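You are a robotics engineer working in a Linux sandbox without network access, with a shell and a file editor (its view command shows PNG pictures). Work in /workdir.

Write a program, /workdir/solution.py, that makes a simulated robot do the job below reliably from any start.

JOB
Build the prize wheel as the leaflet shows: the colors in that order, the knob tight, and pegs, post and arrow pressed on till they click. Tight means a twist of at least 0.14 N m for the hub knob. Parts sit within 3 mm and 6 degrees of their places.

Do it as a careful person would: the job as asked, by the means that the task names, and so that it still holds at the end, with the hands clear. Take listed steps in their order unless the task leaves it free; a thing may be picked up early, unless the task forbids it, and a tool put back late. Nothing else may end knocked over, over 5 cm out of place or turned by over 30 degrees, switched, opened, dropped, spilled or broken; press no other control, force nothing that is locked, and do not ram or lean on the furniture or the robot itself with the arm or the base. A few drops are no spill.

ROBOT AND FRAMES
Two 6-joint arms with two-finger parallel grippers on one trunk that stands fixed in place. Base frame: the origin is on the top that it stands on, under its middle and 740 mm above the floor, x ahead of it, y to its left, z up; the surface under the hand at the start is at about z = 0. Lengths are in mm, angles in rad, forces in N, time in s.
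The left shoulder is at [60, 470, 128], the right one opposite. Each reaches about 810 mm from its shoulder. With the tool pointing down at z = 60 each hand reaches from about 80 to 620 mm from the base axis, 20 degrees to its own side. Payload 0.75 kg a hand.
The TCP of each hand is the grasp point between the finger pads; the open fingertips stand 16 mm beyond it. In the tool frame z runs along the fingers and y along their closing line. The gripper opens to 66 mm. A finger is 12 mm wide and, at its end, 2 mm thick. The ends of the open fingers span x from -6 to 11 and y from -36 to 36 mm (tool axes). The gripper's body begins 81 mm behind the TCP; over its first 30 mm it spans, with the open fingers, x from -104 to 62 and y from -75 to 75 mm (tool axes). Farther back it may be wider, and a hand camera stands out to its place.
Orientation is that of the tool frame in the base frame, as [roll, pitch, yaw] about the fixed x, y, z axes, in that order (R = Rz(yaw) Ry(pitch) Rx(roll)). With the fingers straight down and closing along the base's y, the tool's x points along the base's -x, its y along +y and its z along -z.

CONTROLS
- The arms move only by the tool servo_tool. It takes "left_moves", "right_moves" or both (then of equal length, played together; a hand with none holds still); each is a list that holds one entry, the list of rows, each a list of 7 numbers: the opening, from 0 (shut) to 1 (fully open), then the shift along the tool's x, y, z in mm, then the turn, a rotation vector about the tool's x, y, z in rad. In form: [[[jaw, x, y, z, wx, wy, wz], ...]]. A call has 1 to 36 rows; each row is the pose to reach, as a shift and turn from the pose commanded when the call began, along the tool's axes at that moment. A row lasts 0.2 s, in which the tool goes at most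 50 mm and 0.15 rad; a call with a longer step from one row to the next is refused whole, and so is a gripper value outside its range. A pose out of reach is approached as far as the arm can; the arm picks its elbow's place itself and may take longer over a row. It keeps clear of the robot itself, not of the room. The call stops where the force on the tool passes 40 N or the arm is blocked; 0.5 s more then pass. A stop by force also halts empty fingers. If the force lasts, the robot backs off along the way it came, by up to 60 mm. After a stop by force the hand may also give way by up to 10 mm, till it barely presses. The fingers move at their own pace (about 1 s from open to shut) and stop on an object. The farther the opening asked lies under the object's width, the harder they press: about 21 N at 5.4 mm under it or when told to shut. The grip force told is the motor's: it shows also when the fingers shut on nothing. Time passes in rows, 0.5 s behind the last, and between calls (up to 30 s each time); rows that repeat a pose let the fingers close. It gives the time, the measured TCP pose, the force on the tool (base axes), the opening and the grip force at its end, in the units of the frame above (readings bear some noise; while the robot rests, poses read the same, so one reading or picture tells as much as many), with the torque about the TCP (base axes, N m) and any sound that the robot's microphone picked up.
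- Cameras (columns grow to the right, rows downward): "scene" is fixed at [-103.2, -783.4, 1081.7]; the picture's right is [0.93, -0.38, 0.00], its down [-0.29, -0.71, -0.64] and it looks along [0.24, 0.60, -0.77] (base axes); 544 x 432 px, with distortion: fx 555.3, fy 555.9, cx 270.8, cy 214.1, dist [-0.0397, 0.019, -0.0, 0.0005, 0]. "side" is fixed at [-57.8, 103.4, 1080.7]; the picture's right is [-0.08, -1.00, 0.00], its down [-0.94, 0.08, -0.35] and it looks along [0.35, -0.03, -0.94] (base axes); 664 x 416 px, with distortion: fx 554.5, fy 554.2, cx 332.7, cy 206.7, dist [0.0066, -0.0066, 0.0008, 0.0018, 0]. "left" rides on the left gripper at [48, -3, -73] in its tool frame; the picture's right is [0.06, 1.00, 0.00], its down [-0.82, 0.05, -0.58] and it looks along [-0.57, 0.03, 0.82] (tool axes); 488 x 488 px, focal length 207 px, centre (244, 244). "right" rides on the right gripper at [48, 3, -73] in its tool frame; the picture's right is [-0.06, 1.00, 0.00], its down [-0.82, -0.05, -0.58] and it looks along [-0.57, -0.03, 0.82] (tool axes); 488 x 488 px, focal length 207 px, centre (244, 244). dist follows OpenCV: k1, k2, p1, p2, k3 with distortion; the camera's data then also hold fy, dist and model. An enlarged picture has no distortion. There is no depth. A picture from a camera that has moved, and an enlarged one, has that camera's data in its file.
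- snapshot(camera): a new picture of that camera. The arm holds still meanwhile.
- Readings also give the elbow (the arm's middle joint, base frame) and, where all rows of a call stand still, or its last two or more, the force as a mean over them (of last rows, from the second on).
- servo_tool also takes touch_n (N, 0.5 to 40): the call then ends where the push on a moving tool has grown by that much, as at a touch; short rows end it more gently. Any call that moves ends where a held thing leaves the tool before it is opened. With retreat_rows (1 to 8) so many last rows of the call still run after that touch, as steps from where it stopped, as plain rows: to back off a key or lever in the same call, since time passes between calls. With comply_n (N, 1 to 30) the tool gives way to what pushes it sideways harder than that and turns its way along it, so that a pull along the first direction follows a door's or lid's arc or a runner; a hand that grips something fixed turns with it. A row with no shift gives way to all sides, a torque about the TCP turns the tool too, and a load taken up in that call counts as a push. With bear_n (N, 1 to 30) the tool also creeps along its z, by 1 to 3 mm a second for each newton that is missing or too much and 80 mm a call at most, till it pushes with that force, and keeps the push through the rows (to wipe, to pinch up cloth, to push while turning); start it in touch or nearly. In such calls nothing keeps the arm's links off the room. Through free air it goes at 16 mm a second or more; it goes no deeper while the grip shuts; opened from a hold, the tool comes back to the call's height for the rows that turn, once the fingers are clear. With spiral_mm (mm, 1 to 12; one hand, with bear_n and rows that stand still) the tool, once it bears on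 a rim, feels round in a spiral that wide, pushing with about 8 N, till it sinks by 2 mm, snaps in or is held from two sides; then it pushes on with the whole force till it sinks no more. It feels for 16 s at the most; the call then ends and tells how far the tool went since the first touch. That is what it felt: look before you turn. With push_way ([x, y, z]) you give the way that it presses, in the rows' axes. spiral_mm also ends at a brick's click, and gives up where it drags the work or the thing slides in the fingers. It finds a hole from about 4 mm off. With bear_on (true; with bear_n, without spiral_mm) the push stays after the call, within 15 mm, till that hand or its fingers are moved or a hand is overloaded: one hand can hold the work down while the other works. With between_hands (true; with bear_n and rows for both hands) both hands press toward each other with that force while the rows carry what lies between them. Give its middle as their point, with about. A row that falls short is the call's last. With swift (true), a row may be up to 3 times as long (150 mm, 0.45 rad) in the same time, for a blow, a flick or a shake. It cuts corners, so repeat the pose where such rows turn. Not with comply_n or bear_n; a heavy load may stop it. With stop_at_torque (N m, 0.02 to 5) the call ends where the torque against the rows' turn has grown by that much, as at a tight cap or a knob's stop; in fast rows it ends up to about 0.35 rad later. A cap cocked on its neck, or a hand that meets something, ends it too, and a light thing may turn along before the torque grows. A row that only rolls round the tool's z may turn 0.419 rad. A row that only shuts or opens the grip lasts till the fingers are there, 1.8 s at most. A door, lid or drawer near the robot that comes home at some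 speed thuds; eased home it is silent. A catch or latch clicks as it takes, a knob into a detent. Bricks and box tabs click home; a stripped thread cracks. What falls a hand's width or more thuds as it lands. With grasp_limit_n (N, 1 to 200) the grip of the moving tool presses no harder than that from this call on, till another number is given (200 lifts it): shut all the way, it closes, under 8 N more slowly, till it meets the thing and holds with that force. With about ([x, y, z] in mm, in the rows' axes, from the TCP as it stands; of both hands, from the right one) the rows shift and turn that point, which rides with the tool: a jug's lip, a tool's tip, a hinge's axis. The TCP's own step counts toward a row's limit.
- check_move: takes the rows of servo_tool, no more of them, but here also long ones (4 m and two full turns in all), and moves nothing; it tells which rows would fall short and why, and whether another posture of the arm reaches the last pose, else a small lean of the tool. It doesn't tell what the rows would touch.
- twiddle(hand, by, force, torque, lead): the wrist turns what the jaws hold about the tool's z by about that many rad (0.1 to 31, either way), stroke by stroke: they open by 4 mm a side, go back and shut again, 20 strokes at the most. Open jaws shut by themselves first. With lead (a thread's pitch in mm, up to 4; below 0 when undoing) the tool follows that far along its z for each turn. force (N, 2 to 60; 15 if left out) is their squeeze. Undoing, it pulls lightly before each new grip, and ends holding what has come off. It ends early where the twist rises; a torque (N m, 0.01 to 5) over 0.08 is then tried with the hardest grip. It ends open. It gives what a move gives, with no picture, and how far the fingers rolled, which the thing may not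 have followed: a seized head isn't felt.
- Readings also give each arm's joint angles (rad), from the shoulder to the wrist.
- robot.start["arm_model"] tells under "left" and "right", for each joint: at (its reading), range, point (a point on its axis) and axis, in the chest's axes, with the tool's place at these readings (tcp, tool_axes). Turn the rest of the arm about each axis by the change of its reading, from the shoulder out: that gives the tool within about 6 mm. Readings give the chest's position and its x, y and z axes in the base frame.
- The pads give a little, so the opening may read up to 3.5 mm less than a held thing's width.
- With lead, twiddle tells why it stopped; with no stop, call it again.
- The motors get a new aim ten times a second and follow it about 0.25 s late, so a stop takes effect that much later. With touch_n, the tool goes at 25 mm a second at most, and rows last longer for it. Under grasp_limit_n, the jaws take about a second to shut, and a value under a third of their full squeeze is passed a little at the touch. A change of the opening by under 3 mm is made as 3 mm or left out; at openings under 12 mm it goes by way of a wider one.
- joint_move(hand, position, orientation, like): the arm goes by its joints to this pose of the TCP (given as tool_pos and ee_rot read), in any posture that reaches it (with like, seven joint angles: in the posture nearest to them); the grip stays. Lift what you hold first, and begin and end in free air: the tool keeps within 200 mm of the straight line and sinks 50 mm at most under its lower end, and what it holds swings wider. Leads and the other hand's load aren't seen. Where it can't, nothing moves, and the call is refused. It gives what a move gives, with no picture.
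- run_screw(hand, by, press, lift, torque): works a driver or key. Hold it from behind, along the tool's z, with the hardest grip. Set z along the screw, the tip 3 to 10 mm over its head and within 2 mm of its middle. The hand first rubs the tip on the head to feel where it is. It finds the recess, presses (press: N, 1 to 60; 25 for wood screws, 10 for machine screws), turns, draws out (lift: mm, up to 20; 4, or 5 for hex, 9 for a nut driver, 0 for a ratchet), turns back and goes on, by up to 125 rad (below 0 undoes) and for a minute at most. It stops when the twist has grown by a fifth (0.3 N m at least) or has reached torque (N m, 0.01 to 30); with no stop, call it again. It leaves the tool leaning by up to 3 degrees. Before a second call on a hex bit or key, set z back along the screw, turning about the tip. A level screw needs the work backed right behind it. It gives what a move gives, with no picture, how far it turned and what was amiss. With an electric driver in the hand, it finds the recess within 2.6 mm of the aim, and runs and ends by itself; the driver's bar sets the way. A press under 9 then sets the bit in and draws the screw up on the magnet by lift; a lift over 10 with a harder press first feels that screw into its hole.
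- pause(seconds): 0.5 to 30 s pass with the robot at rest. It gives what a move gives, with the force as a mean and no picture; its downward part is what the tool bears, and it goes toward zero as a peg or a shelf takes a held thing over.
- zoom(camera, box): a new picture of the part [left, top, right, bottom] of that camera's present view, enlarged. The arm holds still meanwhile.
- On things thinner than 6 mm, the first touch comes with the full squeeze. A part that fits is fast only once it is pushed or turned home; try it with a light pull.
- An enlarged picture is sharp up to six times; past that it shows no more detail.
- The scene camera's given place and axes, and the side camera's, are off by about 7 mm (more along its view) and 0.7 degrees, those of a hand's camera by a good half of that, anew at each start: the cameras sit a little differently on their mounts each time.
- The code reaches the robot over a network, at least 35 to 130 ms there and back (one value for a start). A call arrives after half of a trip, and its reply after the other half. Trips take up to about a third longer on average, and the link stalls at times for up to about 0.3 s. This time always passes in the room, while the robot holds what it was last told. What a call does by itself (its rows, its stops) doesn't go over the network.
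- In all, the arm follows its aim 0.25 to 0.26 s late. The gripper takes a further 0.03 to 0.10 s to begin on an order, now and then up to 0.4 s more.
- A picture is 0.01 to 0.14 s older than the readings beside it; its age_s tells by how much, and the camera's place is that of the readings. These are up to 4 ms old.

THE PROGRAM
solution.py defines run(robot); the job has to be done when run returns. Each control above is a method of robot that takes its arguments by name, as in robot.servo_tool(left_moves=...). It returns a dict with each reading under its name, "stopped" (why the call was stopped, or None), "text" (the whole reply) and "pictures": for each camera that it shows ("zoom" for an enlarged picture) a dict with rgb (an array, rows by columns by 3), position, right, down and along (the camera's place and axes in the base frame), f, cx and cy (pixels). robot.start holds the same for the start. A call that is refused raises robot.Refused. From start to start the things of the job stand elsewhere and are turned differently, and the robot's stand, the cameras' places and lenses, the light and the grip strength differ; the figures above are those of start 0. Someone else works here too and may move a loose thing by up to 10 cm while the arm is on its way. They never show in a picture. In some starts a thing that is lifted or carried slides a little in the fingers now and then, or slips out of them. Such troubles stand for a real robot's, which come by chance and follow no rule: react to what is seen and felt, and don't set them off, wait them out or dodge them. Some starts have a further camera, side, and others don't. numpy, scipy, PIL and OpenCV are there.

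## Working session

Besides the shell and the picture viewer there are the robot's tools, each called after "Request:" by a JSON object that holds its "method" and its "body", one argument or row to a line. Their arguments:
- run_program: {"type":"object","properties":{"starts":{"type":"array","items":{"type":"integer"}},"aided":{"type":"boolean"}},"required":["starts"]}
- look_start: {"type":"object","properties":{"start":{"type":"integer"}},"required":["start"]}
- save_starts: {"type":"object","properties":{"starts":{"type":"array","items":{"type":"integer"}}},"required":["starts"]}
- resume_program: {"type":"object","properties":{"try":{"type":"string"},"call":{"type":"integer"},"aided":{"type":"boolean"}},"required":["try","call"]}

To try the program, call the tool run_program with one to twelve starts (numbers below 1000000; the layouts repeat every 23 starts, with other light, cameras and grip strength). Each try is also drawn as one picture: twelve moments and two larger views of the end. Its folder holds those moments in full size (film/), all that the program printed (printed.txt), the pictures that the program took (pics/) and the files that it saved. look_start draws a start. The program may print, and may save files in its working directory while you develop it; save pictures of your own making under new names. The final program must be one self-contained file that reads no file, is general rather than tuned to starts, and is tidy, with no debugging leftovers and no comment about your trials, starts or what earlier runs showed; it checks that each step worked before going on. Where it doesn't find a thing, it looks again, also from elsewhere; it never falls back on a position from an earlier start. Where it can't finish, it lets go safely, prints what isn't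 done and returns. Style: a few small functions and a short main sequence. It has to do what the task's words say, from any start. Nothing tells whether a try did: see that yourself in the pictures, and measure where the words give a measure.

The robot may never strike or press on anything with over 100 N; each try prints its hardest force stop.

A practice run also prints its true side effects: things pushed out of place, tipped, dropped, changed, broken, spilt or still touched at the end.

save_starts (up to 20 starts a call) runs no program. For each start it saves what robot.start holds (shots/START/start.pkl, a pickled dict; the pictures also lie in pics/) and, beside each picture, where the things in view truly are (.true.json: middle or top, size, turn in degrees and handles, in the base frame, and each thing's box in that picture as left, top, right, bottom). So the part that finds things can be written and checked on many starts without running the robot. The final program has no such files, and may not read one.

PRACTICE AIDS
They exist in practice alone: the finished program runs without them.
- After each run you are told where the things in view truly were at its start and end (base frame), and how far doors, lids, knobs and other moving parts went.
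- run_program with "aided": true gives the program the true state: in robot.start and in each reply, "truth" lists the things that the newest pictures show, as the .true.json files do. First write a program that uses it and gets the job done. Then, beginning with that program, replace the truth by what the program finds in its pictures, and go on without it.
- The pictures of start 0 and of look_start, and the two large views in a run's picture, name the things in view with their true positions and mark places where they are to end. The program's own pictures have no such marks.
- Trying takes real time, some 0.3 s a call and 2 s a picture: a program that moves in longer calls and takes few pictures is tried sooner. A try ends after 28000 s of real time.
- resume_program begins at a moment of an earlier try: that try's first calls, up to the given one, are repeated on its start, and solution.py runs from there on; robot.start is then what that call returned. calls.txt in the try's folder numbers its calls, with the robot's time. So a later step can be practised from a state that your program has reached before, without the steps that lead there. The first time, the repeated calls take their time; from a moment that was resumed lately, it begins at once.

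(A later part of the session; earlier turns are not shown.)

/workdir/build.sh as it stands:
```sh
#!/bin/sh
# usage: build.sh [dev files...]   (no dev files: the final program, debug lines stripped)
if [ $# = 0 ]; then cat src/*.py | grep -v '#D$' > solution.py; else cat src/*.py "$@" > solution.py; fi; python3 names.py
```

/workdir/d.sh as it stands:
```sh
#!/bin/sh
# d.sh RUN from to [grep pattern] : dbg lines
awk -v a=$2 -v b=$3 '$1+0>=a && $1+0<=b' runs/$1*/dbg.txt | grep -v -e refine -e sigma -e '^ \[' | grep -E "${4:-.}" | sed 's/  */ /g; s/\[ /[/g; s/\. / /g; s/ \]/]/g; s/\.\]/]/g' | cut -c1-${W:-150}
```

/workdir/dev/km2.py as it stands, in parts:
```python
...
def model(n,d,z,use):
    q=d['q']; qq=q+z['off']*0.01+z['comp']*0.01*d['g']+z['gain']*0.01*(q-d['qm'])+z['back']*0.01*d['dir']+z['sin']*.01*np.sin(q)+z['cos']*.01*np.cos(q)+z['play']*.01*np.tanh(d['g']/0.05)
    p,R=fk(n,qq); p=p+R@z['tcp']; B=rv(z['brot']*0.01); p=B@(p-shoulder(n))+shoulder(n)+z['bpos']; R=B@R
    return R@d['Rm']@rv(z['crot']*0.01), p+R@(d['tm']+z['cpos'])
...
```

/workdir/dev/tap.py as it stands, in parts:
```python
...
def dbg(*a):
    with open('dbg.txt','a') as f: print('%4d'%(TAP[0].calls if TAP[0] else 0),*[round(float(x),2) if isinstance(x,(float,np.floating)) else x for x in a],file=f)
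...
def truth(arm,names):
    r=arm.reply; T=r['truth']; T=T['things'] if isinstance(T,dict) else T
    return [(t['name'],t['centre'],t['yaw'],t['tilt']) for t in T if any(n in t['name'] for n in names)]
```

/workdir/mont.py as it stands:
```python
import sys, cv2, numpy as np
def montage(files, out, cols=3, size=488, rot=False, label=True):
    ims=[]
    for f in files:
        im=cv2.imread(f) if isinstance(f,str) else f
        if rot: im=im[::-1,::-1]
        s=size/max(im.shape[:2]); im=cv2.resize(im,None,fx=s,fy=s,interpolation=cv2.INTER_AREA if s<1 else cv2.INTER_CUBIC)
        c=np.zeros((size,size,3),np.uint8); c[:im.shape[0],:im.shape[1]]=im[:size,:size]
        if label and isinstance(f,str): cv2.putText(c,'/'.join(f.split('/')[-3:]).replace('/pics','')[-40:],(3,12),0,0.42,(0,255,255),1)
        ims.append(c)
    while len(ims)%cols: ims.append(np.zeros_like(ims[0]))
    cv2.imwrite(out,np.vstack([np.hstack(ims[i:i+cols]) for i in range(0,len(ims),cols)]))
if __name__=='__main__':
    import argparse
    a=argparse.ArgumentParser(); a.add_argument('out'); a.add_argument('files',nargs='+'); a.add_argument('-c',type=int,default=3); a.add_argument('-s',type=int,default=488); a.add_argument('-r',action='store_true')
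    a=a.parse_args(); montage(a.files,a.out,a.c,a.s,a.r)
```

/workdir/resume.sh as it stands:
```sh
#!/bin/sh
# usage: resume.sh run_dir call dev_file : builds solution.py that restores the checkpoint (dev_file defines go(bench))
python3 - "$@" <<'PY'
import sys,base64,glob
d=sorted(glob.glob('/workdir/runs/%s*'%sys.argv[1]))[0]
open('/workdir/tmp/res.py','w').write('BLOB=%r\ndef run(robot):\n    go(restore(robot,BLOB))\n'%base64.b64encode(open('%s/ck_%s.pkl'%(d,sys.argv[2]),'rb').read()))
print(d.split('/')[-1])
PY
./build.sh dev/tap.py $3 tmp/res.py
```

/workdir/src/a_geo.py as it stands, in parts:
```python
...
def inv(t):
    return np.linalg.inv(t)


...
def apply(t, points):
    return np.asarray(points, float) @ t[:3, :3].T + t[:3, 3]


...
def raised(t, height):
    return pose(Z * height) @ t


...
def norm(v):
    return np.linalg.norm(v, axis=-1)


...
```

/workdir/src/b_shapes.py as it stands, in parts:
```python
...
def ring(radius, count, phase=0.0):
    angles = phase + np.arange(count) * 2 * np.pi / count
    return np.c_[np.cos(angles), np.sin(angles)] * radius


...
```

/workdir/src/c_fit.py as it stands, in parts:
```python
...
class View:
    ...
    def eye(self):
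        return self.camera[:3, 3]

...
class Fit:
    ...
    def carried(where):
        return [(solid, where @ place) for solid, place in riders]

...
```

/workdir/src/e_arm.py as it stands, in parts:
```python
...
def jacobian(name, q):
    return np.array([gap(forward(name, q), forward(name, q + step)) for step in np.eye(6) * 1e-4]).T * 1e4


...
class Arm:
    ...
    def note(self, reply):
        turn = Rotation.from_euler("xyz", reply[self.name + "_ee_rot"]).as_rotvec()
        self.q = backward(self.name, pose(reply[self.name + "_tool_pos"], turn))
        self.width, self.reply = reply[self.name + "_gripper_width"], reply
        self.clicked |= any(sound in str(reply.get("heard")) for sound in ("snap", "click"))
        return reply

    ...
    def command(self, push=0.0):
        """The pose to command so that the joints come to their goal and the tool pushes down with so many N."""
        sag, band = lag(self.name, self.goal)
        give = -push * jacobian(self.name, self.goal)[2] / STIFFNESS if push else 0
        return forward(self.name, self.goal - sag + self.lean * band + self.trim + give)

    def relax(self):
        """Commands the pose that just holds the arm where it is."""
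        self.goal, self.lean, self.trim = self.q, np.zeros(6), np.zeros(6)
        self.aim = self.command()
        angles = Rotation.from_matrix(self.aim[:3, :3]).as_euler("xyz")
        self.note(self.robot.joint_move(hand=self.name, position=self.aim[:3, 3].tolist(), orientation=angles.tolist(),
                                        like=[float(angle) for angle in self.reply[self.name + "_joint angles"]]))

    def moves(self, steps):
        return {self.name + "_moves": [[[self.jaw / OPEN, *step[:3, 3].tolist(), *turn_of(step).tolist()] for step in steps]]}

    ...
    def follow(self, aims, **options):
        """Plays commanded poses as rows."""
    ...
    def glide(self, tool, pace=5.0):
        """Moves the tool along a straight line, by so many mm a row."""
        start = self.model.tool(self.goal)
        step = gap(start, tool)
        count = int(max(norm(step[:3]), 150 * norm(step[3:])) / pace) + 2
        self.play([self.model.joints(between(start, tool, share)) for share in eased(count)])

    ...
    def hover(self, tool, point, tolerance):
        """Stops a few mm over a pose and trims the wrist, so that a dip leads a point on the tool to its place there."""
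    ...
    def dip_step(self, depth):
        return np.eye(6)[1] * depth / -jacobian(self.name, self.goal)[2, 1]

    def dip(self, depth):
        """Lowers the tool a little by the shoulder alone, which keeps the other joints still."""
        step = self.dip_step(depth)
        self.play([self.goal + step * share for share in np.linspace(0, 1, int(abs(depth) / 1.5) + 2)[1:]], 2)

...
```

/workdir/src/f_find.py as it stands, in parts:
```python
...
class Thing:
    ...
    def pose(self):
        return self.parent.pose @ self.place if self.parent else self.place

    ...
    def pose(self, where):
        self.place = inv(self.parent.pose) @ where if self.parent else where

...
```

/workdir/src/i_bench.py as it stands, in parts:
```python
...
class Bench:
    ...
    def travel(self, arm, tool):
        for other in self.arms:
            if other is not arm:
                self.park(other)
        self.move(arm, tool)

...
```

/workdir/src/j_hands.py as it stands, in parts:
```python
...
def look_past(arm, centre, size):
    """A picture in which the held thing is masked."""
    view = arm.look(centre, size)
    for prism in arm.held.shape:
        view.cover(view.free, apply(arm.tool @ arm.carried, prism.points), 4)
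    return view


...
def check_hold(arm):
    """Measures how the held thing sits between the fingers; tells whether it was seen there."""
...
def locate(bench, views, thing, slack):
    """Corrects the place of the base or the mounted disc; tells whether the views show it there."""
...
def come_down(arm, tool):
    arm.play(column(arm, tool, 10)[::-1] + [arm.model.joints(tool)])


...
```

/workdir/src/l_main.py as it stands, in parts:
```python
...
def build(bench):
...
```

```bash
cd /workdir && W=150 ./d.sh 038_start24 1033 1300 'hover|push|RETRY|hold|CHECK|TROUBLE' | head -90
```

```text
1033 CHECKPOINT post cpu 294
1039 hover 0 4.37 [0.59 0.17 -0.35]
1043 hold arrow 198 0.98 [-0.31 0 -0.23 0 -0 -0] 15.7 
1045 hold arrow 197 0.97 [-0.54 -0.47 -0.34 0 -0 -0.01] 15.7 
1048 hold arrow 193 0.96 [0.15 -0.46 -0.65 0 -0 -0.01] 15.7 
1058 hover 8 6.14 [0.07 -0.29 0.16]
1060 push 3 [-0.21 0.34 9.31] [1.2, -2.2, 7.8]
1061 push 6 [0.55 -0.81 6.38] [5.5, -7.2, 8.2]
1062 push 9 [0.37 -0.5 4.35] [4.6, -7.4, 9.6]
1063 RETRY arrow
1065 hold arrow 202 0.96 [-0.31 -0.36 -0.16 0 -0.01 -0.01] 15.7 
1068 hold arrow 189 0.94 [-0.01 -0.45 -0.46 0 -0.01 -0.01] 15.7 
1076 hover 6 2.24 [-0.17 0.29 -0.15]
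1078 push 3 [-0.39 -0.61 8.57] [-7.5, 9.7, 5.4]
1079 push 6 [-0.28 -0.69 8.46] [-9.5, 13.2, 6.8]
1080 push 9 [-0.2 -0.74 8.38] [6.5, -8.0, 16.1]
1081 RETRY arrow
1083 hold arrow 195 0.92 [-0.21 -0.34 -0.37 0 -0 -0] 15.7 
1086 hold arrow 201 0.95 [-0.29 -0.4 -0.22 0 -0.01 -0.01] 15.7 
1095 hover 7 3.29 [0.02 0.07 -0.04]
1097 push 3 [-0.64 -1.51 8.14] [-7.5, 12.3, 4.4]
1098 push 6 [-0.54 -1.4 8.14] [2.4, -1.2, 12.1]
1099 push 9 [-0.24 -1.23 7.93] [-7.1, 11.2, 10.2]
1100 RETRY arrow
1102 hold arrow 198 0.93 [-0.3 -0.49 -0.29 0 -0 -0.01] 15.7 
1105 hold arrow 193 0.94 [0.07 -0.58 -0.51 0 -0.01 -0.01] 15.7 
1114 hover 7 2.88 [0.22 0.32 -0.19]
1116 push 3 [1.55 -0.76 9.55] [5.4, -6.2, 8.7]
1117 push 6 [1.55 -0.76 9.45] [-3.6, 5.9, 7.8]
1118 push 9 [1.55 -0.74 9.35] [9.3, -10.5, 16.1]
1119 RETRY arrow
1121 hold arrow 197 0.97 [-0.61 -0.48 -0.23 0 -0 -0.01] 15.7 
1124 hold arrow 191 0.94 [-0.19 -0.53 -0.19 0 -0.01 -0.01] 15.7 
1126 hover 0 1.94 [-0.21 -0.22 0.13]
1128 push 3 [-0.68 0.69 9.16] [0.9, -1.3, 9.5]
1129 push 6 [-0.58 0.82 9.15] [-8.0, 10.9, 5.7]
1130 push 9 [-0.65 0.81 9.13] [-1.7, 3.4, 10.4]
1131 RETRY arrow
1133 hold arrow 205 0.96 [-0.31 -0.36 -0.26 0 -0 -0] 15.7 
1136 hold arrow 193 0.95 [-0.06 -0.55 -0.35 0 -0.01 -0.01] 15.7 
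1148 hover 10 2.15 [0.15 0.18 -0.1]
1150 push 3 [-0.76 0.12 9.09] [-8.1, 10.3, 4.1]
1151 push 6 [-0.76 0.01 9] [-3.6, 4.3, 8.1]
1152 push 9 [-0.56 0.01 8.89] [-7.4, 10.2, 7.7]
1153 RETRY arrow
1153 TROUBLE the arrow does not go in
1153 CHECKPOINT trouble cpu 301
1157 hold arrow 200 1.0 [-0.56 0.08 -0.22 -0 -0 0] 15.7 
1185 hover 0 3.75 [0.68 -0.02 -0.2]
1190 hold arrow 212 0.86 [0 0.12 0.27 -0 -0 -0] 15.5 
1192 hold arrow 233 0.92 [-0.34 -0.31 -0.03 0 -0 -0.01] 15.5 
1195 hold arrow 203 0.89 [0.08 -0.42 -0.05 0 -0 -0.01] 15.5 
1202 hover 5 1.45 [0.43 0.06 -0.03]
1204 push 3 [-0.09 0.42 9.07] [-5.0, 7.6, 5.4]
1205 push 6 [-0.09 0.42 9.07] [-4.1, 6.3, 4.9]
1206 push 9 [0.04 0.39 8.96] [10.3, -17.2, 17.6]
1207 RETRY arrow
1209 hold arrow 208 0.92 [0.13 -0.5 -0.12 0 -0 -0.01] 15.5 
1212 hold arrow 201 0.89 [0.1 -0.44 -0.13 0 -0 -0.01] 15.5 
1217 hover 3 5.29 [0.28 -0.3 0.08]
1219 push 3 [-0.63 -0.67 9.02] [4.1, -6.0, 12.3]
1220 push 6 [-0.53 -0.74 9.02] [-12.0, 19.3, 3.2]
1221 push 9 [-0.62 -0.73 9.02] [10.7, -18.7, 20.7]
1222 RETRY arrow
1224 hold arrow 220 0.88 [0.04 -0.35 0.03 0 -0 -0] 15.5 
1227 hold arrow 205 0.9 [0.29 -0.53 -0.42 0 -0 -0.01] 15.5 
1233 hover 4 2.53 [-0.11 -0.22 0.06]
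1235 push 3 [0.99 -0.42 4.63] [-4.2, 6.1, 3.6]
1236 push 6 [0.83 -0.44 2.61] [-8.8, 13.9, 4.1]
1237 push 9 [0.73 -0.42 1.6] [8.2, -13.7, 18.2]
1240 CHECKPOINT arrow cpu 316
```

```bash
cd /workdir && cat dev/tap.py && cat src/i_bench.py | sed -n 1,110p
```

```text
# ======== DEV HARNESS (not part of the final program)
import pickle, time, sys, base64, traceback
np.set_printoptions(precision=2, suppress=True, linewidth=200)
TAP=[None]
def dbg(*a):
    with open('dbg.txt','a') as f: print('%4d'%(TAP[0].calls if TAP[0] else 0),*[round(float(x),2) if isinstance(x,(float,np.floating)) else x for x in a],file=f)
class Tap:
    def __init__(s, robot, calls=0):
        s.robot, s.start, s.Refused, s.calls = robot, robot.start, robot.Refused, calls; TAP[0]=s
        s.f=open('log.pks','wb'); pickle.dump((calls,'start',{},robot.start),s.f)
    def __getattr__(s, k):
        if k.startswith('__'): raise AttributeError(k)
        def f(**a):
            s.calls+=1; r = getattr(s.robot, k)(**a); pickle.dump((s.calls,k,a,r if k in('zoom','snapshot') else {**r,'pictures':{}}),s.f); s.f.flush()
            extra=[l for l in r['text'].split('\n') if not l.startswith(('left','right','chest','clock','taken clock','stops so far','every row'))] if k not in('zoom','snapshot') else []
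            if extra: dbg('TEXT',k,' / '.join(extra)[:300])
            return r
        return f
_fit=fit
def fit(views,shape,guess,slack,reach,others=(),pivot=None):
    r=_fit(views,shape,guess,slack,reach,others,pivot)
    if len(views)==1 and views[0].focal>208 and TAP[0]:
        kind=lambda sh:next((k for k in SHAPES if SHAPES[k] is sh),None); v=views[0]
        if kind(shape) is None: return r
        with open('fits.pks','ab') as f: pickle.dump(dict(call=TAP[0].calls,kind=kind(shape),guess=guess,slack=slack,reach=reach,others=[(kind(s),w) for s,w in others],pivot=pivot,pose=r.pose,camera=v.camera,free=np.packbits(v.free),width=v.width),f)
    return r
def checkpoint(b,tag):
    ix=lambda t: None if t is None else b.things.index(t)
    st=dict(calls=TAP[0].calls,colours=b.colours,leaflet=b.leaflet[1],things=[{**{k:v for k,v in vars(t).items() if k not in('shape','shunned')},'parent':ix(t.parent),'seat':t.seat and (ix(t.seat[0]),t.seat[1])} for t in b.things],
        arms=[{**{k:v for k,v in vars(a).items() if k not in('robot','model','reply','hold')},'hold':a.held and GRIPS[a.held.kind].index(a.hold),'held':ix(a.held),'errors':a.model.errors,'longer':a.model.longer} for a in b.arms])
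    pickle.dump(st,open('ck_%d.pkl'%TAP[0].calls,'wb')); dbg('CHECKPOINT',tag,'cpu %.0f'%time.process_time())
def restore(robot,blob):
    st=pickle.loads(base64.b64decode(blob)); robot=Tap(robot,st['calls']); b=Bench.__new__(Bench)
    b.colours,b.leaflet,b.views=st['colours'],(leaflet_steps(424),st['leaflet']),[]
    b.things=[Thing(t['kind'],t['place']) for t in st['things']]; b.arms=[]
    for t,d in zip(b.things,st['things']): vars(t).update(d); t.parent=None if d['parent'] is None else b.things[d['parent']]; t.seat=t.seat and (b.things[t.seat[0]],t.seat[1])
    for t in b.things:
        if t.parent and not t.seat: t.seat=t.parent,t.place; t.tight=True; t.thread=0
    for d in st['arms']:
        a=Arm.__new__(Arm); vars(a).update(d); a.robot=robot; a.model=Model(a.name); a.model.errors=d['errors']; a.model.longer=d.get('longer',1.5); a.held=None if d['held'] is None else b.things[d['held']]; a.hold=a.held and GRIPS[a.held.kind][d.get('hold') or 0]; a.reply=robot.start; a.clicked=False; a.grasp=d.get('grasp',a.carried); b.arms.append(a)
    return b
def truth(arm,names):
    r=arm.reply; T=r['truth']; T=T['things'] if isinstance(T,dict) else T
    return [(t['name'],t['centre'],t['yaw'],t['tilt']) for t in T if any(n in t['name'] for n in names)]


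# ---------------------------------------------------------------- the two arms and what they know of the table

class Bench:
    def __init__(self, robot):
        self.arms = [Arm(robot, name) for name in SIDE]
        self.things, self.views, self.colours = [], [], None
        self.leaflet = leaflet_steps(700), flat(500, 0) @ LEANING

    def all(self, kind):
        return [thing for thing in self.things if thing.kind == kind]

    def solids(self, *without):
        without += tuple(arm.held for arm in self.arms)
        return FIXTURES + [thing.solid for thing in self.things if thing not in without]

    def nearest(self, point):
        """The arms, the nearer to a point first."""
        return sorted(self.arms, key=lambda arm: norm(point - shoulder(arm.name)))

    def room(self, *without):
        return Room(self.solids(*without) + [self.leaflet])

    def room_with_wheel(self, *without):
        """The room as it is once the wheel is built."""
        return Room(self.solids(*without) + [self.leaflet, (WHEEL, self.all("base")[0].pose)])

    def move(self, arm, tool):
        """Brings a hand up, and over to the safe height above a pose."""
        up, end = column(arm, arm.model.tool(arm.goal)), column(arm, tool)[-1]
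        if up[-1] is None or end is None:
            raise Trouble(f"a place is out of the {arm.name} arm's reach")
        arm.play(up + self.room().route(arm, up[-1], end))

    def park(self, arm):
        rest = flat(290, 430 * SIDE[arm.name], 0, 240) @ DOWN
        if norm(gap(arm.tool, rest)[:3]) > 40:
            self.move(arm, rest)

    def travel(self, arm, tool):
        for other in self.arms:
            if other is not arm:
                self.park(other)
        self.move(arm, tool)

    def view(self, arm, target, distance=330, yaw=0.0, tilt=0.0, roll=0.0, size=0):
        """A picture of a point from above, or from as near to that as the arm can get; None where it can't."""
        target, room, best = np.array(target, float), self.room(), (np.inf, None)
        heading = np.arctan2(*(target - shoulder(arm.name))[1::-1])
        for extra, lean in itertools.product((0, 30, 60), np.arange(-0.8, 0.7, 0.2)):
            tool = pose(turn=Z * (heading + yaw)) @ DOWN @ pose(turn=Y * (tilt + lean)) @ pose(turn=X * roll)
            tool[:3, 3] = target - tool[:3, :3] @ (CAMERA[arm.name][:3, 3] + (distance + extra) * np.array([-0.13, 0, 0.99]))
            if apply(tool, np.r_[BODY, [TIPS]])[:, 2].min() > SAFE_HEIGHT:
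                cost = room.cost(arm, arm.model.joints(tool), OPEN) + 2.5 * abs(lean) + extra / 40
                best = min(best, (cost, tool), key=cheapest)
        if best[1] is not None:
            arm.jaw = OPEN
            self.travel(arm, best[1])
            return arm.look(target, size)


# ---------------------------------------------------------------- getting to know the table

SURVEY = [(330, 420), (540, 400), (520, 130), (310, 150), (340, 20), (90, 60), (110, 280)]
SECOND_SURVEY = [(230, 520), (430, 520), (600, 270), (420, 270), (480, 20), (200, 20), (210, 240), (20, 200), (30, 330)]
ANGLES = [(0, 0, 0.35), (1.2, 0, 0), (2.3, 0.3, -0.3), (0.3, -0.4, -0.35), (-1.2, 0, 0), (-2.3, 0.3, 0.3)]
PARTS = {"base": 1, "disc": 1, "wedge": 6, "arrow": 1, "knob": 1, "bearing": 1, "peg": 6, "post": 1}
ROUGH = (10, 10, 10, 0.05, 0.05, 0.05)


def survey(bench, spots, distance=330, yaw=0.0):
    views = [bench.view(arm, (x, y * SIDE[arm.name], 0), distance, yaw * SIDE[arm.name]) for arm in bench.arms for x, y in spots]
    return [view for view in views if view]


def rough_fit(view):
    """The base as one view shows it, fitted from many guesses since the camera's pose is only roughly known."""
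    guesses = [guess for guess in likely_places([view], "base", [], TABLE, 3, 5.0) if looks_right([view], Thing("base", guess))]
    best = max((settle([view], "base", guess, [], ROUGH, 20) for guess in guesses), key=Fit.merit, default=None)
    for _ in range(3 if best and best.count > 40 else 0):
        shifts = [np.r_[(best.pose[:3, 3] - view.eye) * 0.06, 0, 0, 0], *np.eye(6)[3:] * 0.07]
        guesses = [nudge(best.pose, shift * sign) for shift in shifts for sign in (1, -1)] + [best.pose @ flat(0, 0, np.pi)]
        best = max([best] + [fit([view], SHAPES["base"], guess, ROUGH, 12) for guess in guesses], key=Fit.merit)
    return best


def rough_base(views):
    """The views that agree on the base before the arms are calibrated, each with its fit."""
    for view in views:
        view.base = view.base or rough_fit(view)
    found = [(view, view.base) for view in views if view.base and view.base.count > 60 and view.base.share > 0.72]

    def agreeing(result):
        return [(view, other) for view, other in found if (abs(gap(result.pose, other.pose)) < (60, 60, 50, 0.2, 0.2, 0.3)).all()]
    return max((agreeing(result) for _, result in found), key=lambda group: sum(result.count for _, result in group), default=[])


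def refine(bench, sightings, things):
    """Adjusts the arms' models, the views and the things' places to sightings; returns the share of them that agree."""
    models = {arm.name: arm.model for arm in bench.arms}
    places = adjust(models, sightings, [thing.pose for thing in things])
    for thing, where in zip(things, places):
        thing.pose = where
    for view in bench.views:
        view.place(models[view.arm])
    dbg('refine', ' '.join('%s%d:%.0f' % (s.arm[0], s.key, norm(s.miss(models[s.arm], places[s.key]))) for s in sightings))  #D
    return np.mean([norm(s.miss(models[s.arm], places[s.key])) < 6 for s in sightings])
```

```bash
cd /workdir && cat > dev/sp1.py <<'EOF'
def swirl(arm, push, reach, turns=3):
    slopes = jacobian(arm.name, arm.goal)[:2, 3:5]
    lengths = norm(slopes.T)
    t = np.arange(1, 34) / 33
    start, aims = arm.trim.copy(), []
    arm.goal = arm.goal + arm.dip_step(arm.model.tool(arm.goal)[2, 3] - arm.tool[2, 3])
    for share in t:
        arm.trim = start + np.r_[0, 0, 0, np.array([np.cos(2*np.pi*turns*share), np.sin(2*np.pi*turns*share)]) * (0.3 + 0.7 * share) * reach / lengths, 0]
        aims.append(arm.command(push))
    arm.trim = start
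    arm.follow(aims + [arm.command(push)] * 3)

def insert(bench, arm, parent, seat):
    thing, entry = arm.held, 9.2
    def tool(height):
        return raised(parent.pose @ seat, height) @ inv(arm.carried)
    def where():
        return apply(inv(parent.pose @ seat), (arm.tool @ arm.carried)[:3, 3])
    for mode in ('own3', 'own5', 'builtin'):
        bench.travel(arm, tool(entry)); check_hold(arm)
        views = [look_past(arm, parent.middle, 330)]
        locate(bench, views, parent, 3)
        come_down(arm, tool(entry + 12))
        for off in [*ring(1.7, 4, 0.3), (0, 0)]:
            arm.glide(tool(entry + 12), 4)
            check_hold(arm)
            locate(bench, views + [look_past(arm, apply(parent.pose @ seat, Z * entry), 110)], parent, 1)
            arm.hover(pose((*off, 0)) @ tool(entry), arm.carried[:3, 3], 0.45)
            arm.dip(where()[2] - entry + 2)
            dbg('X', mode, np.array(off), 'dip', where())
            if mode == 'builtin':
                way = arm.aim[:3, :3].T @ -Z
                r = arm.note(arm.robot.servo_tool(**arm.moves([np.eye(4)] * 2), bear_n=3, spiral_mm=3, push_way=way.tolist()))
                dbg('X  builtin', where(), r['stopped'], r['clock'], arm.clicked)
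                arm.relax()
            else:
                swirl(arm, 3, np.array([4.5, 3]) * (1 if mode == 'own3' else 1.6))
                dbg('X  swirl', where(), arm.clicked, truth(arm, ['base']))
            if arm.clicked:
                raise SystemExit
            arm.dip(where()[2] - entry - 6)
    raise SystemExit

def go(bench):
    try: build(bench)
    except SystemExit: pass
EOF
./resume.sh 038_start24 1033 dev/sp1.py
```

```text
038_start24
```

Request:
{"method": "resume_program", "body": {
  "try": "038_start24",
  "call": 1033,
  "aided": true
}}

```text
start 24: the program ran to its end; ended at 2082 s after 206 calls; force stops 0; side effects: pw arrow is still touched; picture: runs/039_start24/film.png
truly, at the start (base frame, mm): wheel base middle [345.0, 32.0, 37.0], turned -91.0 degrees; thrust bearing middle [57.0, 272.0, 6.0], turned -15.0 degrees; prize wheel disc middle [378.0, 338.0, 15.0], turned 83.0 degrees; red wedge middle [105.0, -328.0, 7.0], turned -76.0 degrees; blue wedge middle [436.0, -163.0, 7.0], turned -22.0 degrees; yellow wedge middle [347.0, -343.0, 7.0], turned 12.0 degrees; purple wedge middle [564.0, -231.0, 7.0], turned -43.0 degrees; orange wedge middle [312.0, -171.0, 7.0], turned 165.0 degrees; green wedge middle [87.0, -124.0, 7.0], turned 174.0 degrees; wheel peg middle [500.0, 29.0, 7.0], turned -65.0 degrees; wheel peg middle [196.0, 110.0, 7.0], turned -6.0 degrees; wheel peg middle [231.0, 241.0, 7.0], turned 60.0 degrees; wheel peg middle [152.0, 235.0, 7.0], turned 144.0 degrees; wheel peg middle [280.0, 199.0, 7.0], turned -10.0 degrees; wheel peg middle [165.0, -128.0, 7.0], turned -9.0 degrees; hub knob middle [229.0, 371.0, 11.0], turned -89.0 degrees
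truly, at the end (base frame, mm): wheel base middle [342.0, 35.0, 37.0], turned -92.0 degrees; thrust bearing middle [343.0, 72.0, 24.0], turned 20.0 degrees; prize wheel disc middle [343.0, 72.0, 45.0], turned 28.0 degrees; red wedge middle [284.0, 74.0, 44.0], turned -92.0 degrees; blue wedge middle [312.0, 22.0, 44.0], turned -32.0 degrees; yellow wedge middle [371.0, 20.0, 44.0], turned 28.0 degrees; purple wedge middle [403.0, 70.0, 44.0], turned 87.0 degrees; orange wedge middle [375.0, 123.0, 44.0], turned 148.0 degrees; green wedge middle [315.0, 125.0, 44.0], turned -152.0 degrees; wheel peg middle [264.0, 122.0, 53.0], turned -165.0 degrees; wheel peg middle [423.0, 22.0, 53.0], turned -54.0 degrees; wheel peg middle [260.0, 28.0, 53.0], turned -152.0 degrees; wheel peg middle [426.0, 116.0, 53.0], turned 60.0 degrees; wheel peg middle [347.0, 166.0, 53.0], turned 73.0 degrees; wheel peg middle [340.0, -22.0, 53.0], turned -63.0 degrees; hub knob middle [343.0, 72.0, 72.0], turned -77.0 degrees
```

```bash
cd /workdir && W=330 ./d.sh 039_start24 1033 1400 ' X |TEXT' | head -90
```

```text
1054 X own3 [1.62 0.5] dip [-0.08 -2.35 8.82]
1055 X swirl [-0.05 -1.12 2.07] False [('wheel base', [344.0, 32.0, 37.0], -91.0, 0)]
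1067 X own3 [-0.5 1.62] dip [1.39 -0.01 9.15]
1068 X swirl [0.99 -0.86 4.28] False [('wheel base', [344.0, 32.0, 37.0], -91.0, 0)]
1080 X own3 [-1.62 -0.5] dip [0.33 2.72 8.67]
1081 X swirl [-0.46 0.71 8.64] False [('wheel base', [344.0, 32.0, 37.0], -91.0, 0)]
1092 X own3 [0.5 -1.62] dip [-2.18 0.15 8.91]
1093 X swirl [-4.85 0.45 8.97] False [('wheel base', [344.0, 32.0, 37.0], -91.0, 0)]
1101 X own3 [0 0] dip [-0.94 -0.49 8.51]
1102 X swirl [-0.04 -1.06 2.54] False [('wheel base', [344.0, 32.0, 37.0], -91.0, 0)]
1114 X own5 [1.62 0.5] dip [-0.28 -1.18 10.55]
1115 X swirl [1.56 0.35 2.5] False [('wheel base', [343.0, 33.0, 37.0], -92.0, 0)]
1126 X own5 [-0.5 1.62] dip [2.23 0.76 8.73]
1127 X swirl [1.78 2.21 2.35] False [('wheel base', [343.0, 34.0, 37.0], -92.0, 0)]
1155 X own5 [-1.62 -0.5] dip [-1.29 1.78 8.25]
1156 X swirl [-1.29 0.68 5.3] False [('wheel base', [343.0, 34.0, 37.0], -92.0, 0)]
1165 X own5 [0.5 -1.62] dip [-0.71 -0.36 7.91]
1166 X swirl [-1.06 1.02 2.01] False [('wheel base', [342.0, 34.0, 37.0], -92.0, 0)]
1175 X own5 [0 0] dip [-0.78 -0.13 7.1]
1176 X swirl [0.57 1.84 0.92] False [('wheel base', [342.0, 35.0, 37.0], -92.0, 0)]
1187 X builtin [1.62 0.5] dip [0.36 -2.13 9.08]
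1188 TEXT servo_tool the left tool went since the first touch: [-1.2, 0.7, -6.6] / stopped in row 2 (left hand): it sank and bears again, or is held from two sides; the commanded pose is now the measured one
1188 X builtin [0.48 -0.77 2.35] stopped in row 2 (left hand): it sank and bears again, or is held from two sides; the commanded pose is now the measured one 1981.0 False
1204 X builtin [-0.5 1.62] dip [1.61 1 9.12]
1205 TEXT servo_tool the left tool went since the first touch: [0.9, 0.2, -6.6] / stopped in row 2 (left hand): it sank and bears again, or is held from two sides; the commanded pose is now the measured one
1205 X builtin [0.86 -0.83 2.74] stopped in row 2 (left hand): it sank and bears again, or is held from two sides; the commanded pose is now the measured one 2008.2 False
1213 X builtin [-1.62 -0.5] dip [-1.2 1.46 9.32]
1214 TEXT servo_tool the left tool went since the first touch: [2.6, 1.7, -6.9] / stopped in row 2 (left hand): it sank and bears again, or is held from two sides; the commanded pose is now the measured one
1214 X builtin [0.07 -0.99 2.24] stopped in row 2 (left hand): it sank and bears again, or is held from two sides; the commanded pose is now the measured one 2035.3 False
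1225 X builtin [0.5 -1.62] dip [-2.45 -0.78 8.6]
1226 TEXT servo_tool the left tool went since the first touch: [-0.2, 3.8, -6.8] / stopped in row 2 (left hand): it sank and bears again, or is held from two sides; the commanded pose is now the measured one
1226 X builtin [0.02 -1.38 1.83] stopped in row 2 (left hand): it sank and bears again, or is held from two sides; the commanded pose is now the measured one 2056.8 False
1236 X builtin [0 0] dip [-0.25 0.6 10.2]
1237 TEXT servo_tool the left tool went since the first touch: [0.7, 0.7, -6.7] / stopped in row 2 (left hand): it sank and bears again, or is held from two sides; the commanded pose is now the measured one
1237 X builtin [-0.08 -0.76 1.78] stopped in row 2 (left hand): it sank and bears again, or is held from two sides; the commanded pose is now the measured one 2078.3 False
```

```bash
cd /workdir && cat > lab/q7.py <<'EOF'
import re,sys,glob
rows=[]
for run in sys.argv[1:]:
  for d in sorted(glob.glob('/workdir/runs/%s*'%run)):
    kind=None; cur=[]
    for l in open(d+'/dbg.txt'):
        m=re.match(r'\s*(\d+) hold (\w+)',l)
        if m: kind=m.group(2)
        m=re.match(r'\s*(\d+)\s+push (\d+) \[(.*?)\]',l)
        if m:
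            v=[float(x) for x in m.group(3).split()]; cur.append((int(m.group(1)),int(m.group(2)),v)); continue
        if cur and ('RETRY' in l or 'CHECKPOINT' in l or 'TROUBLE' in l):
            rows.append((kind,'RETRY' not in l and 'TROUBLE' not in l,d.split('/')[-1],cur)); cur=[]
for k in ('peg','post','arrow'):
    for ok in (True,False):
        print(k,ok)
        for r in rows:
            if r[0]==k and r[1]==ok: print('  ',r[2][-7:],r[3][0][0],'xy %.1f %.1f |'%tuple(r[3][0][2][:2]),' '.join('%.1f'%c[2][2] for c in r[3]))
EOF
python3 lab/q7.py 038 037 | awk 'NR<135'
```

```text
peg True
   start24 701 xy 0.8 0.5 | 5.5 3.4 1.3 -2.3
   start24 797 xy -0.5 -0.7 | 5.8 3.3 1.8 -2.9
   start24 843 xy 0.5 1.3 | 6.3 4.6 2.1 -2.8
   start24 886 xy 0.7 0.3 | 7.5 6.8 6.0 2.7 -2.4
   start24 935 xy 0.6 -0.4 | 8.1 6.0 4.4 2.0 -2.8
   start24 983 xy 0.0 1.2 | 4.8 2.4 0.8 -3.2
   start28 670 xy 0.2 -0.2 | 6.2 4.1 1.6 -3.0
   start28 708 xy 0.3 -0.2 | 7.8 6.3 3.6 2.8 1.8 -1.7
   start28 743 xy 0.6 -0.1 | 7.8 5.8 2.6 1.7 1.0 -0.0 -2.6 -5.9
   start28 1223 xy 0.4 -1.5 | 5.9 4.3 3.1 1.8 -2.8
   start28 1342 xy 1.9 -0.1 | 7.2 5.9 5.0 2.5 1.7 1.1 0.2 -0.9 -10.3
   start28 1409 xy 0.4 -1.0 | 5.2 3.3 1.6 -2.7
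   start33 1005 xy 0.7 -1.0 | 4.9 3.4 1.8 -2.7
   start33 1157 xy 0.6 0.5 | 6.2 4.6 1.8 -2.5
   start33 1200 xy 1.0 0.9 | 5.7 4.4 3.1 1.5 -2.0
   start33 1313 xy 1.9 -0.1 | 5.2 3.0 1.8 1.0 -2.6
   start33 1361 xy 0.2 -0.3 | 8.3 5.4 3.1 0.8 -2.6
   start33 1439 xy -0.3 -0.7 | 4.9 2.4 -2.6
   _start0 726 xy 0.7 -0.9 | 7.5 6.1 2.9 1.1 -2.8
   _start0 775 xy 0.3 -0.2 | 4.5 2.3 -2.4
   _start0 822 xy 0.6 0.4 | 6.8 4.8 2.1 0.6 -3.1
   _start0 874 xy 0.3 0.4 | 7.3 5.5 3.4 1.1 -2.9
   _start0 903 xy 0.3 -0.4 | 8.5 4.5 1.9 0.8 -3.3
   _start0 958 xy 0.2 0.1 | 7.9 5.5 2.3 -2.5
   _start8 765 xy 0.1 0.4 | 6.5 4.4 1.4 -3.1
   _start8 796 xy 0.0 0.0 | 7.0 5.3 3.6 2.6 2.1 -2.7
   _start8 870 xy 1.1 0.1 | 8.3 4.7 2.8 -1.3
   _start8 925 xy -0.0 -1.1 | 7.6 6.3 3.6 2.3 -1.5
   _start8 958 xy 0.4 0.6 | 6.5 3.1 1.5 -2.8
   _start8 1018 xy 0.1 0.4 | 6.1 3.5 2.5 -2.3
   _start9 684 xy 0.2 0.9 | 7.2 4.7 2.9 -1.6
   _start9 713 xy 1.4 -0.4 | 6.8 4.5 2.5 -2.5
   _start9 813 xy 0.8 0.4 | 8.1 6.2 4.2 2.9 2.0 -2.2
   _start9 857 xy -0.4 -0.5 | 6.4 3.9 2.7 -2.1
   _start9 909 xy 0.6 0.1 | 4.7 2.4 0.9 -3.0
   _start9 941 xy 0.9 0.8 | 7.3 4.2 2.2 -2.4
peg False
   start24 831 xy 0.2 0.7 | 7.5 7.6 7.5
   start28 806 xy -0.1 -1.3 | 8.5 8.0 7.4
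   start28 819 xy -1.0 -0.1 | 8.0 7.9 7.6
   start28 837 xy 1.6 -1.4 | 6.4 5.8 5.0 3.0 2.6 2.2 1.9 -0.3 -11.4
   start28 862 xy 0.4 -0.2 | 6.3 3.9 1.1 -5.8
   start28 878 xy -1.5 -0.0 | 5.2 2.9 -2.2 -7.9
   start28 900 xy -0.9 -1.3 | 5.6 3.0 -1.0 -1.5 -2.7
   start28 955 xy -0.0 0.3 | 9.1 8.6 8.3
   start28 968 xy 0.7 -0.0 | 8.3 8.2 8.2
   start28 983 xy 0.9 -0.1 | 8.3 8.1 6.2 2.0 0.5 -7.1
   start28 998 xy -0.1 0.2 | 4.9 3.5 2.4 0.2 -1.6 -2.0 -2.1 -2.0
   start28 1072 xy 0.7 -0.8 | 8.6 7.8 7.4
   start28 1108 xy 0.9 -0.6 | 7.7 7.5 7.0
   start28 1121 xy 0.9 -0.2 | 7.6 7.5 7.3
   start28 1133 xy 0.3 -0.3 | 7.7 7.3 7.2
   start28 1148 xy -0.4 -0.1 | 7.7 7.4 7.1
   start28 1163 xy -0.6 -0.4 | 7.4 6.9 6.6
   start28 1268 xy 0.2 0.8 | 8.0 7.8 7.7
   start28 1281 xy -1.2 -0.1 | 8.0 7.8 7.5
   start28 1294 xy -0.6 -0.6 | 7.8 7.5 7.1
   start28 1309 xy -0.2 -1.1 | 7.9 7.6 7.4
   start28 1321 xy 0.1 -1.0 | 7.8 7.6 7.2
   start28 1396 xy 0.2 -0.0 | 7.5 7.3 7.0
   start33 1034 xy -0.1 0.6 | 8.4 6.2 6.0 5.8 5.4 -0.8 -3.9
   start33 1057 xy -0.3 0.7 | 4.6 3.2 2.8 1.6 -3.1 -6.8
   start33 1076 xy -0.9 0.1 | 3.4 2.2 1.9 1.7 1.3 -0.3 -10.1
   start33 1252 xy 0.1 -0.8 | 7.9 7.6 7.6
   start33 1267 xy -0.7 0.5 | 7.8 7.6 7.7
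   start33 1289 xy -1.3 -1.1 | 7.5 7.4 7.3
   start33 1424 xy 0.3 -1.0 | 7.5 7.4 7.2
post True
   start24 1026 xy 0.1 0.0 | 14.0 9.8 2.0 1.9 0.7
   start28 1464 xy 0.4 -1.1 | 14.5 13.6 10.3 5.2 1.7 1.5 1.4 1.4 1.3 0.8 -1.2
   start33 1529 xy 0.6 1.1 | 12.0 10.4 8.6 5.9 2.1 2.0 1.9 1.8 1.6 0.5
   _start0 1006 xy 0.2 0.9 | 13.3 9.4 1.6 1.4 1.3 0.5
   _start8 1065 xy 0.6 0.7 | 5.3 1.9 1.8 1.6 0.8
   _start9 1089 xy 0.0 1.8 | 11.7 8.5 3.4 3.2 2.4
post False
   start28 1449 xy 1.1 -0.4 | 13.9 14.0 14.0
   start33 1471 xy 0.2 -0.1 | 14.7 14.6 14.6
   start33 1486 xy 0.4 -0.5 | 14.9 14.9 14.9
   start33 1502 xy 1.1 -1.1 | 15.0 14.9 15.0
   start33 1515 xy 0.9 -0.1 | 14.9 15.0 15.0
   _start9 1009 xy -1.1 0.7 | 14.7 14.6 14.5
   _start9 1031 xy -0.8 1.0 | 14.5 14.4 14.2
   _start9 1049 xy 0.3 -1.2 | 14.3 14.3 14.3
   _start9 1062 xy 1.2 -0.8 | 15.7 15.7 15.7
arrow True
   start24 1235 xy 1.0 -0.4 | 4.6 2.6 1.6
   start28 1558 xy 1.1 -0.7 | 7.0 6.6 3.1 2.6 2.5 1.4
   start33 1976 xy 1.1 1.3 | 4.2 3.3 3.2 2.0
   _start0 1109 xy 1.0 -0.6 | 9.1 9.1 3.5 3.0 2.9 2.9 1.9
   _start8 1095 xy -0.3 0.1 | 8.5 8.3 2.4 2.0 0.8
   _start9 1176 xy 0.6 0.9 | 2.3 1.9 1.6 1.5 0.7
arrow False
   start24 1060 xy -0.2 0.3 | 9.3 6.4 4.3
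   start24 1078 xy -0.4 -0.6 | 8.6 8.5 8.4
   start24 1097 xy -0.6 -1.5 | 8.1 8.1 7.9
   start24 1116 xy 1.6 -0.8 | 9.6 9.4 9.3
   start24 1128 xy -0.7 0.7 | 9.2 9.2 9.1
   start24 1150 xy -0.8 0.1 | 9.1 9.0 8.9
   start24 1204 xy -0.1 0.4 | 9.1 9.1 9.0
   start24 1219 xy -0.6 -0.7 | 9.0 9.0 9.0
   start33 1604 xy 0.7 0.0 | 9.4 9.3 9.2
   start33 1633 xy -1.0 0.8 | 9.2 9.2 9.1
   start33 1645 xy -0.4 -1.9 | 9.7 9.7 9.6
   start33 1660 xy 0.4 -0.4 | 9.6 9.6 8.5
   start33 1679 xy -0.5 1.9 | 9.7 9.8 9.7
   start33 1692 xy -2.0 -0.1 | 9.8 9.7 9.6
   start33 1765 xy 1.1 -0.3 | 8.9 8.8 8.7
   start33 1778 xy 0.6 -0.8 | 9.3 9.3 9.2
   start33 1791 xy 1.5 -1.7 | 9.7 9.6 9.6
   start33 1806 xy 1.3 1.5 | 8.8 8.8 8.8
   start33 1819 xy -0.4 0.9 | 9.7 9.7 9.6
   start33 1832 xy 0.0 -0.6 | 9.8 9.8 9.7
   start33 1929 xy 0.5 0.9 | 9.1 9.1 9.0
   start33 1943 xy 0.6 -2.1 | 9.6 9.6 9.6
   start33 1963 xy 2.2 -1.1 | 9.5 9.4 9.4
   _start0 1096 xy 0.1 -0.5 | 9.6 9.6 9.6
   _start9 1156 xy 0.2 0.0 | 8.0 7.9 7.8
```

```bash
cd /workdir/lab && cat lib.py | head -70; cat q4.py | head -40
```

```text
"""offline helpers: loads src as one namespace"""
import sys, glob, pickle, os
sys.path.insert(0,'/workdir')
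for _f in sorted(glob.glob('/workdir/src/*.py')):
    exec(compile(open(_f).read(),_f,'exec'),globals())
from mont import montage
np.set_printoptions(precision=3, suppress=True, linewidth=200)
def draw(view, items, scale=2, crop=None, col=(0,0,255)):
    im=cv2.resize(np.ascontiguousarray(view.rgb[...,::-1]),None,fx=scale,fy=scale,interpolation=cv2.INTER_CUBIC)
    P=[]
    for shape,where,*o in items:
        p,_=visible_edges(view,shape,where,*o)
        if not len(p): continue
        px=view.pixel(apply(where,p))*scale; P.append(px)
        for u in px: cv2.circle(im,tuple(np.int32((u-0.5)*16)),14,col,-1,cv2.LINE_AA,4)
    if crop and P:
        P=np.concatenate(P); c=(P.min(0)+P.max(0))/2; h=(P.max(0)-P.min(0)).max()/2+crop
        im=cv2.getRectSubPix(im,(int(2*h),int(2*h)),tuple(c))
    return im
def runlog(run):
    return pickle.load(open(glob.glob('/workdir/runs/%s*/log.pkl'%run)[0],'rb'))
def views_of(log):
    out=[]; last=log[0][2]
    for k,(m,a,r) in enumerate(log):
        if m in('snapshot','zoom'):
            n=a['camera']; v=View(r['pictures']['zoom' if m=='zoom' else n],n,last[n+'_gripper_width']); v.call=k; v.zoom=m=='zoom'; v.truth=r.get('truth')
            out.append(v)
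        elif 'left_tool_pos' in r: last=r
    return out
def bgr(v): return np.ascontiguousarray(v.rgb[...,::-1])
def dbg(*a): print('   ',*a)
def stream(path):
    with open(path,'rb') as f:
        while True:
            try: yield pickle.load(f)
            except EOFError: return
def rundir(run): return sorted(glob.glob('/workdir/runs/%s*'%run))[0]
def newlog(run): return {c:(m,a,r) for c,m,a,r in stream(rundir(run)+'/log.pks')}
def pic(r): return r['pictures'].get('zoom') or list(r['pictures'].values())[0]
def fitviews(run,calls=None,kind=None):
    log=newlog(run)
    for d in stream(rundir(run)+'/fits.pks'):
        if (calls is None or d['call'] in calls) and kind in (None,d['kind']) and log[d['call']][0] in('zoom','snapshot'):
            m,a,r=log[d['call']]; v=View(pic(r),a['camera'],d['width']); v.camera=d['camera']; v.free=np.unpackbits(d['free'])[:v.free.size].reshape(v.free.shape)
            d['others']=[(SHAPES[k],w) for k,w in d['others'] if k]; yield v,d
def ck(run,call=None):
    fs=sorted(glob.glob(rundir(run)+'/ck_*.pkl'),key=lambda f:int(f.split('_')[-1][:-4]))
    return pickle.load(open(fs[0] if call is None else rundir(run)+'/ck_%d.pkl'%call,'rb'))
def models_of(run):
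    M={}
    for a in ck(run)['arms']: M[a['name']]=Model(a['name']); M[a['name']].errors=a['errors']; M[a['name']].longer=a.get('longer',1.5)
    return M
def qread(n,r): return backward(n,pose(r[n+'_tool_pos'],Rotation.from_euler('xyz',r[n+'_ee_rot']).as_rotvec()))
def offline(run,call):
    st=ck(run,call); b=Bench.__new__(Bench); b.colours,b.leaflet,b.views=st['colours'],(leaflet_steps(424),st['leaflet']),[]
    b.things=[Thing(t['kind'],t['place']) for t in st['things']]; b.arms=[]
    for t,d in zip(b.things,st['things']): vars(t).update(d); t.parent=None if d['parent'] is None else b.things[d['parent']]; t.seat=t.seat and (b.things[t.seat[0]],t.seat[1])
    for d in st['arms']:
        a=Arm.__new__(Arm); vars(a).update(d); a.model=Model(a.name); a.model.errors=d['errors']; a.model.longer=d.get('longer',1.5); a.held=None if d['held'] is None else b.things[d['held']]; b.arms.append(a)
    return b
from lib import *
import re
def attempts(run,kind):
    holds={}; cur=None; out=[]; name=None
    for l in open(rundir(run)+'/dbg.txt'):
        c=int(l.split()[0]) if l.split()[0].isdigit() else None
        m=re.match(r'\s*\d+ plan (\w+ )?(\w+) (left|right) (\d+)',l)
        if m: k,name,g=m[2],m[3],int(m[4])
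        m=re.match(r'\s*\d+ hold \w+ \d+ ([\d.]+) \[(.*?)\]',l)
        if m: hold=(c,np.array(m[2].split(),float),'SLID' in l)
        m=re.match(r'\s*\d+\s+push (\d+) \[(.*?)\]',l)
        if m and k==kind:
            if m[1]=='3': cur=dict(hold=hold,arm=name,g=g,P=[],ok=False); out.append(cur)
            cur['P'].append(np.array(m[2].split(),float))
        if 'heard: snap' in l and k==kind: cur['ok']=True
    F={}
    for v,d in fitviews(run,[a['hold'][0] for a in out],kind): F.setdefault(d['call'],(v,d))
    M=models_of(run)
    for a in out:
        v,d=F[a['hold'][0]]; tool=v.camera@inv(M[a['arm']].mount); exp=inv(tool)@d['guess']; raw=inv(tool)@d['pose']; car=nudge(exp,a['hold'][1])
        eye=apply(inv(car),M[a['arm']].mount[:3,3]); u=-eye*(1,1,0); u/=norm(u); R=np.array([u,np.cross(Z,u),Z])
        a['raw']=R@(inv(car)@raw)[:3,3]; a['exp']=R@(inv(car)@exp)[:3,3]; a['R']=R; a['el']=np.degrees(np.arctan2(eye[2],norm(eye[:2])))
    return out
if __name__=='__main__':
  for run in sys.argv[2:]:
    M=models_of(run); print(run,{n:(M[n].errors[14:17].round(1),round(M[n].longer,1)) for n in M})
    for a in attempts(run,sys.argv[1]):
        if a['hold'][2] or len(a['P'])<2: continue
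        P=[a['R']@p for p in a['P']]; mid=P[min(2,len(P)-1)]
        print('  ',a['hold'][0],a['arm'][0],a['g'],'el %d'%a['el'],'OK ' if a['ok'] else '-- ','land',P[0].round(1),'9N',mid.round(1),'raw',a['raw'].round(1),'exp',a['exp'].round(1))
```

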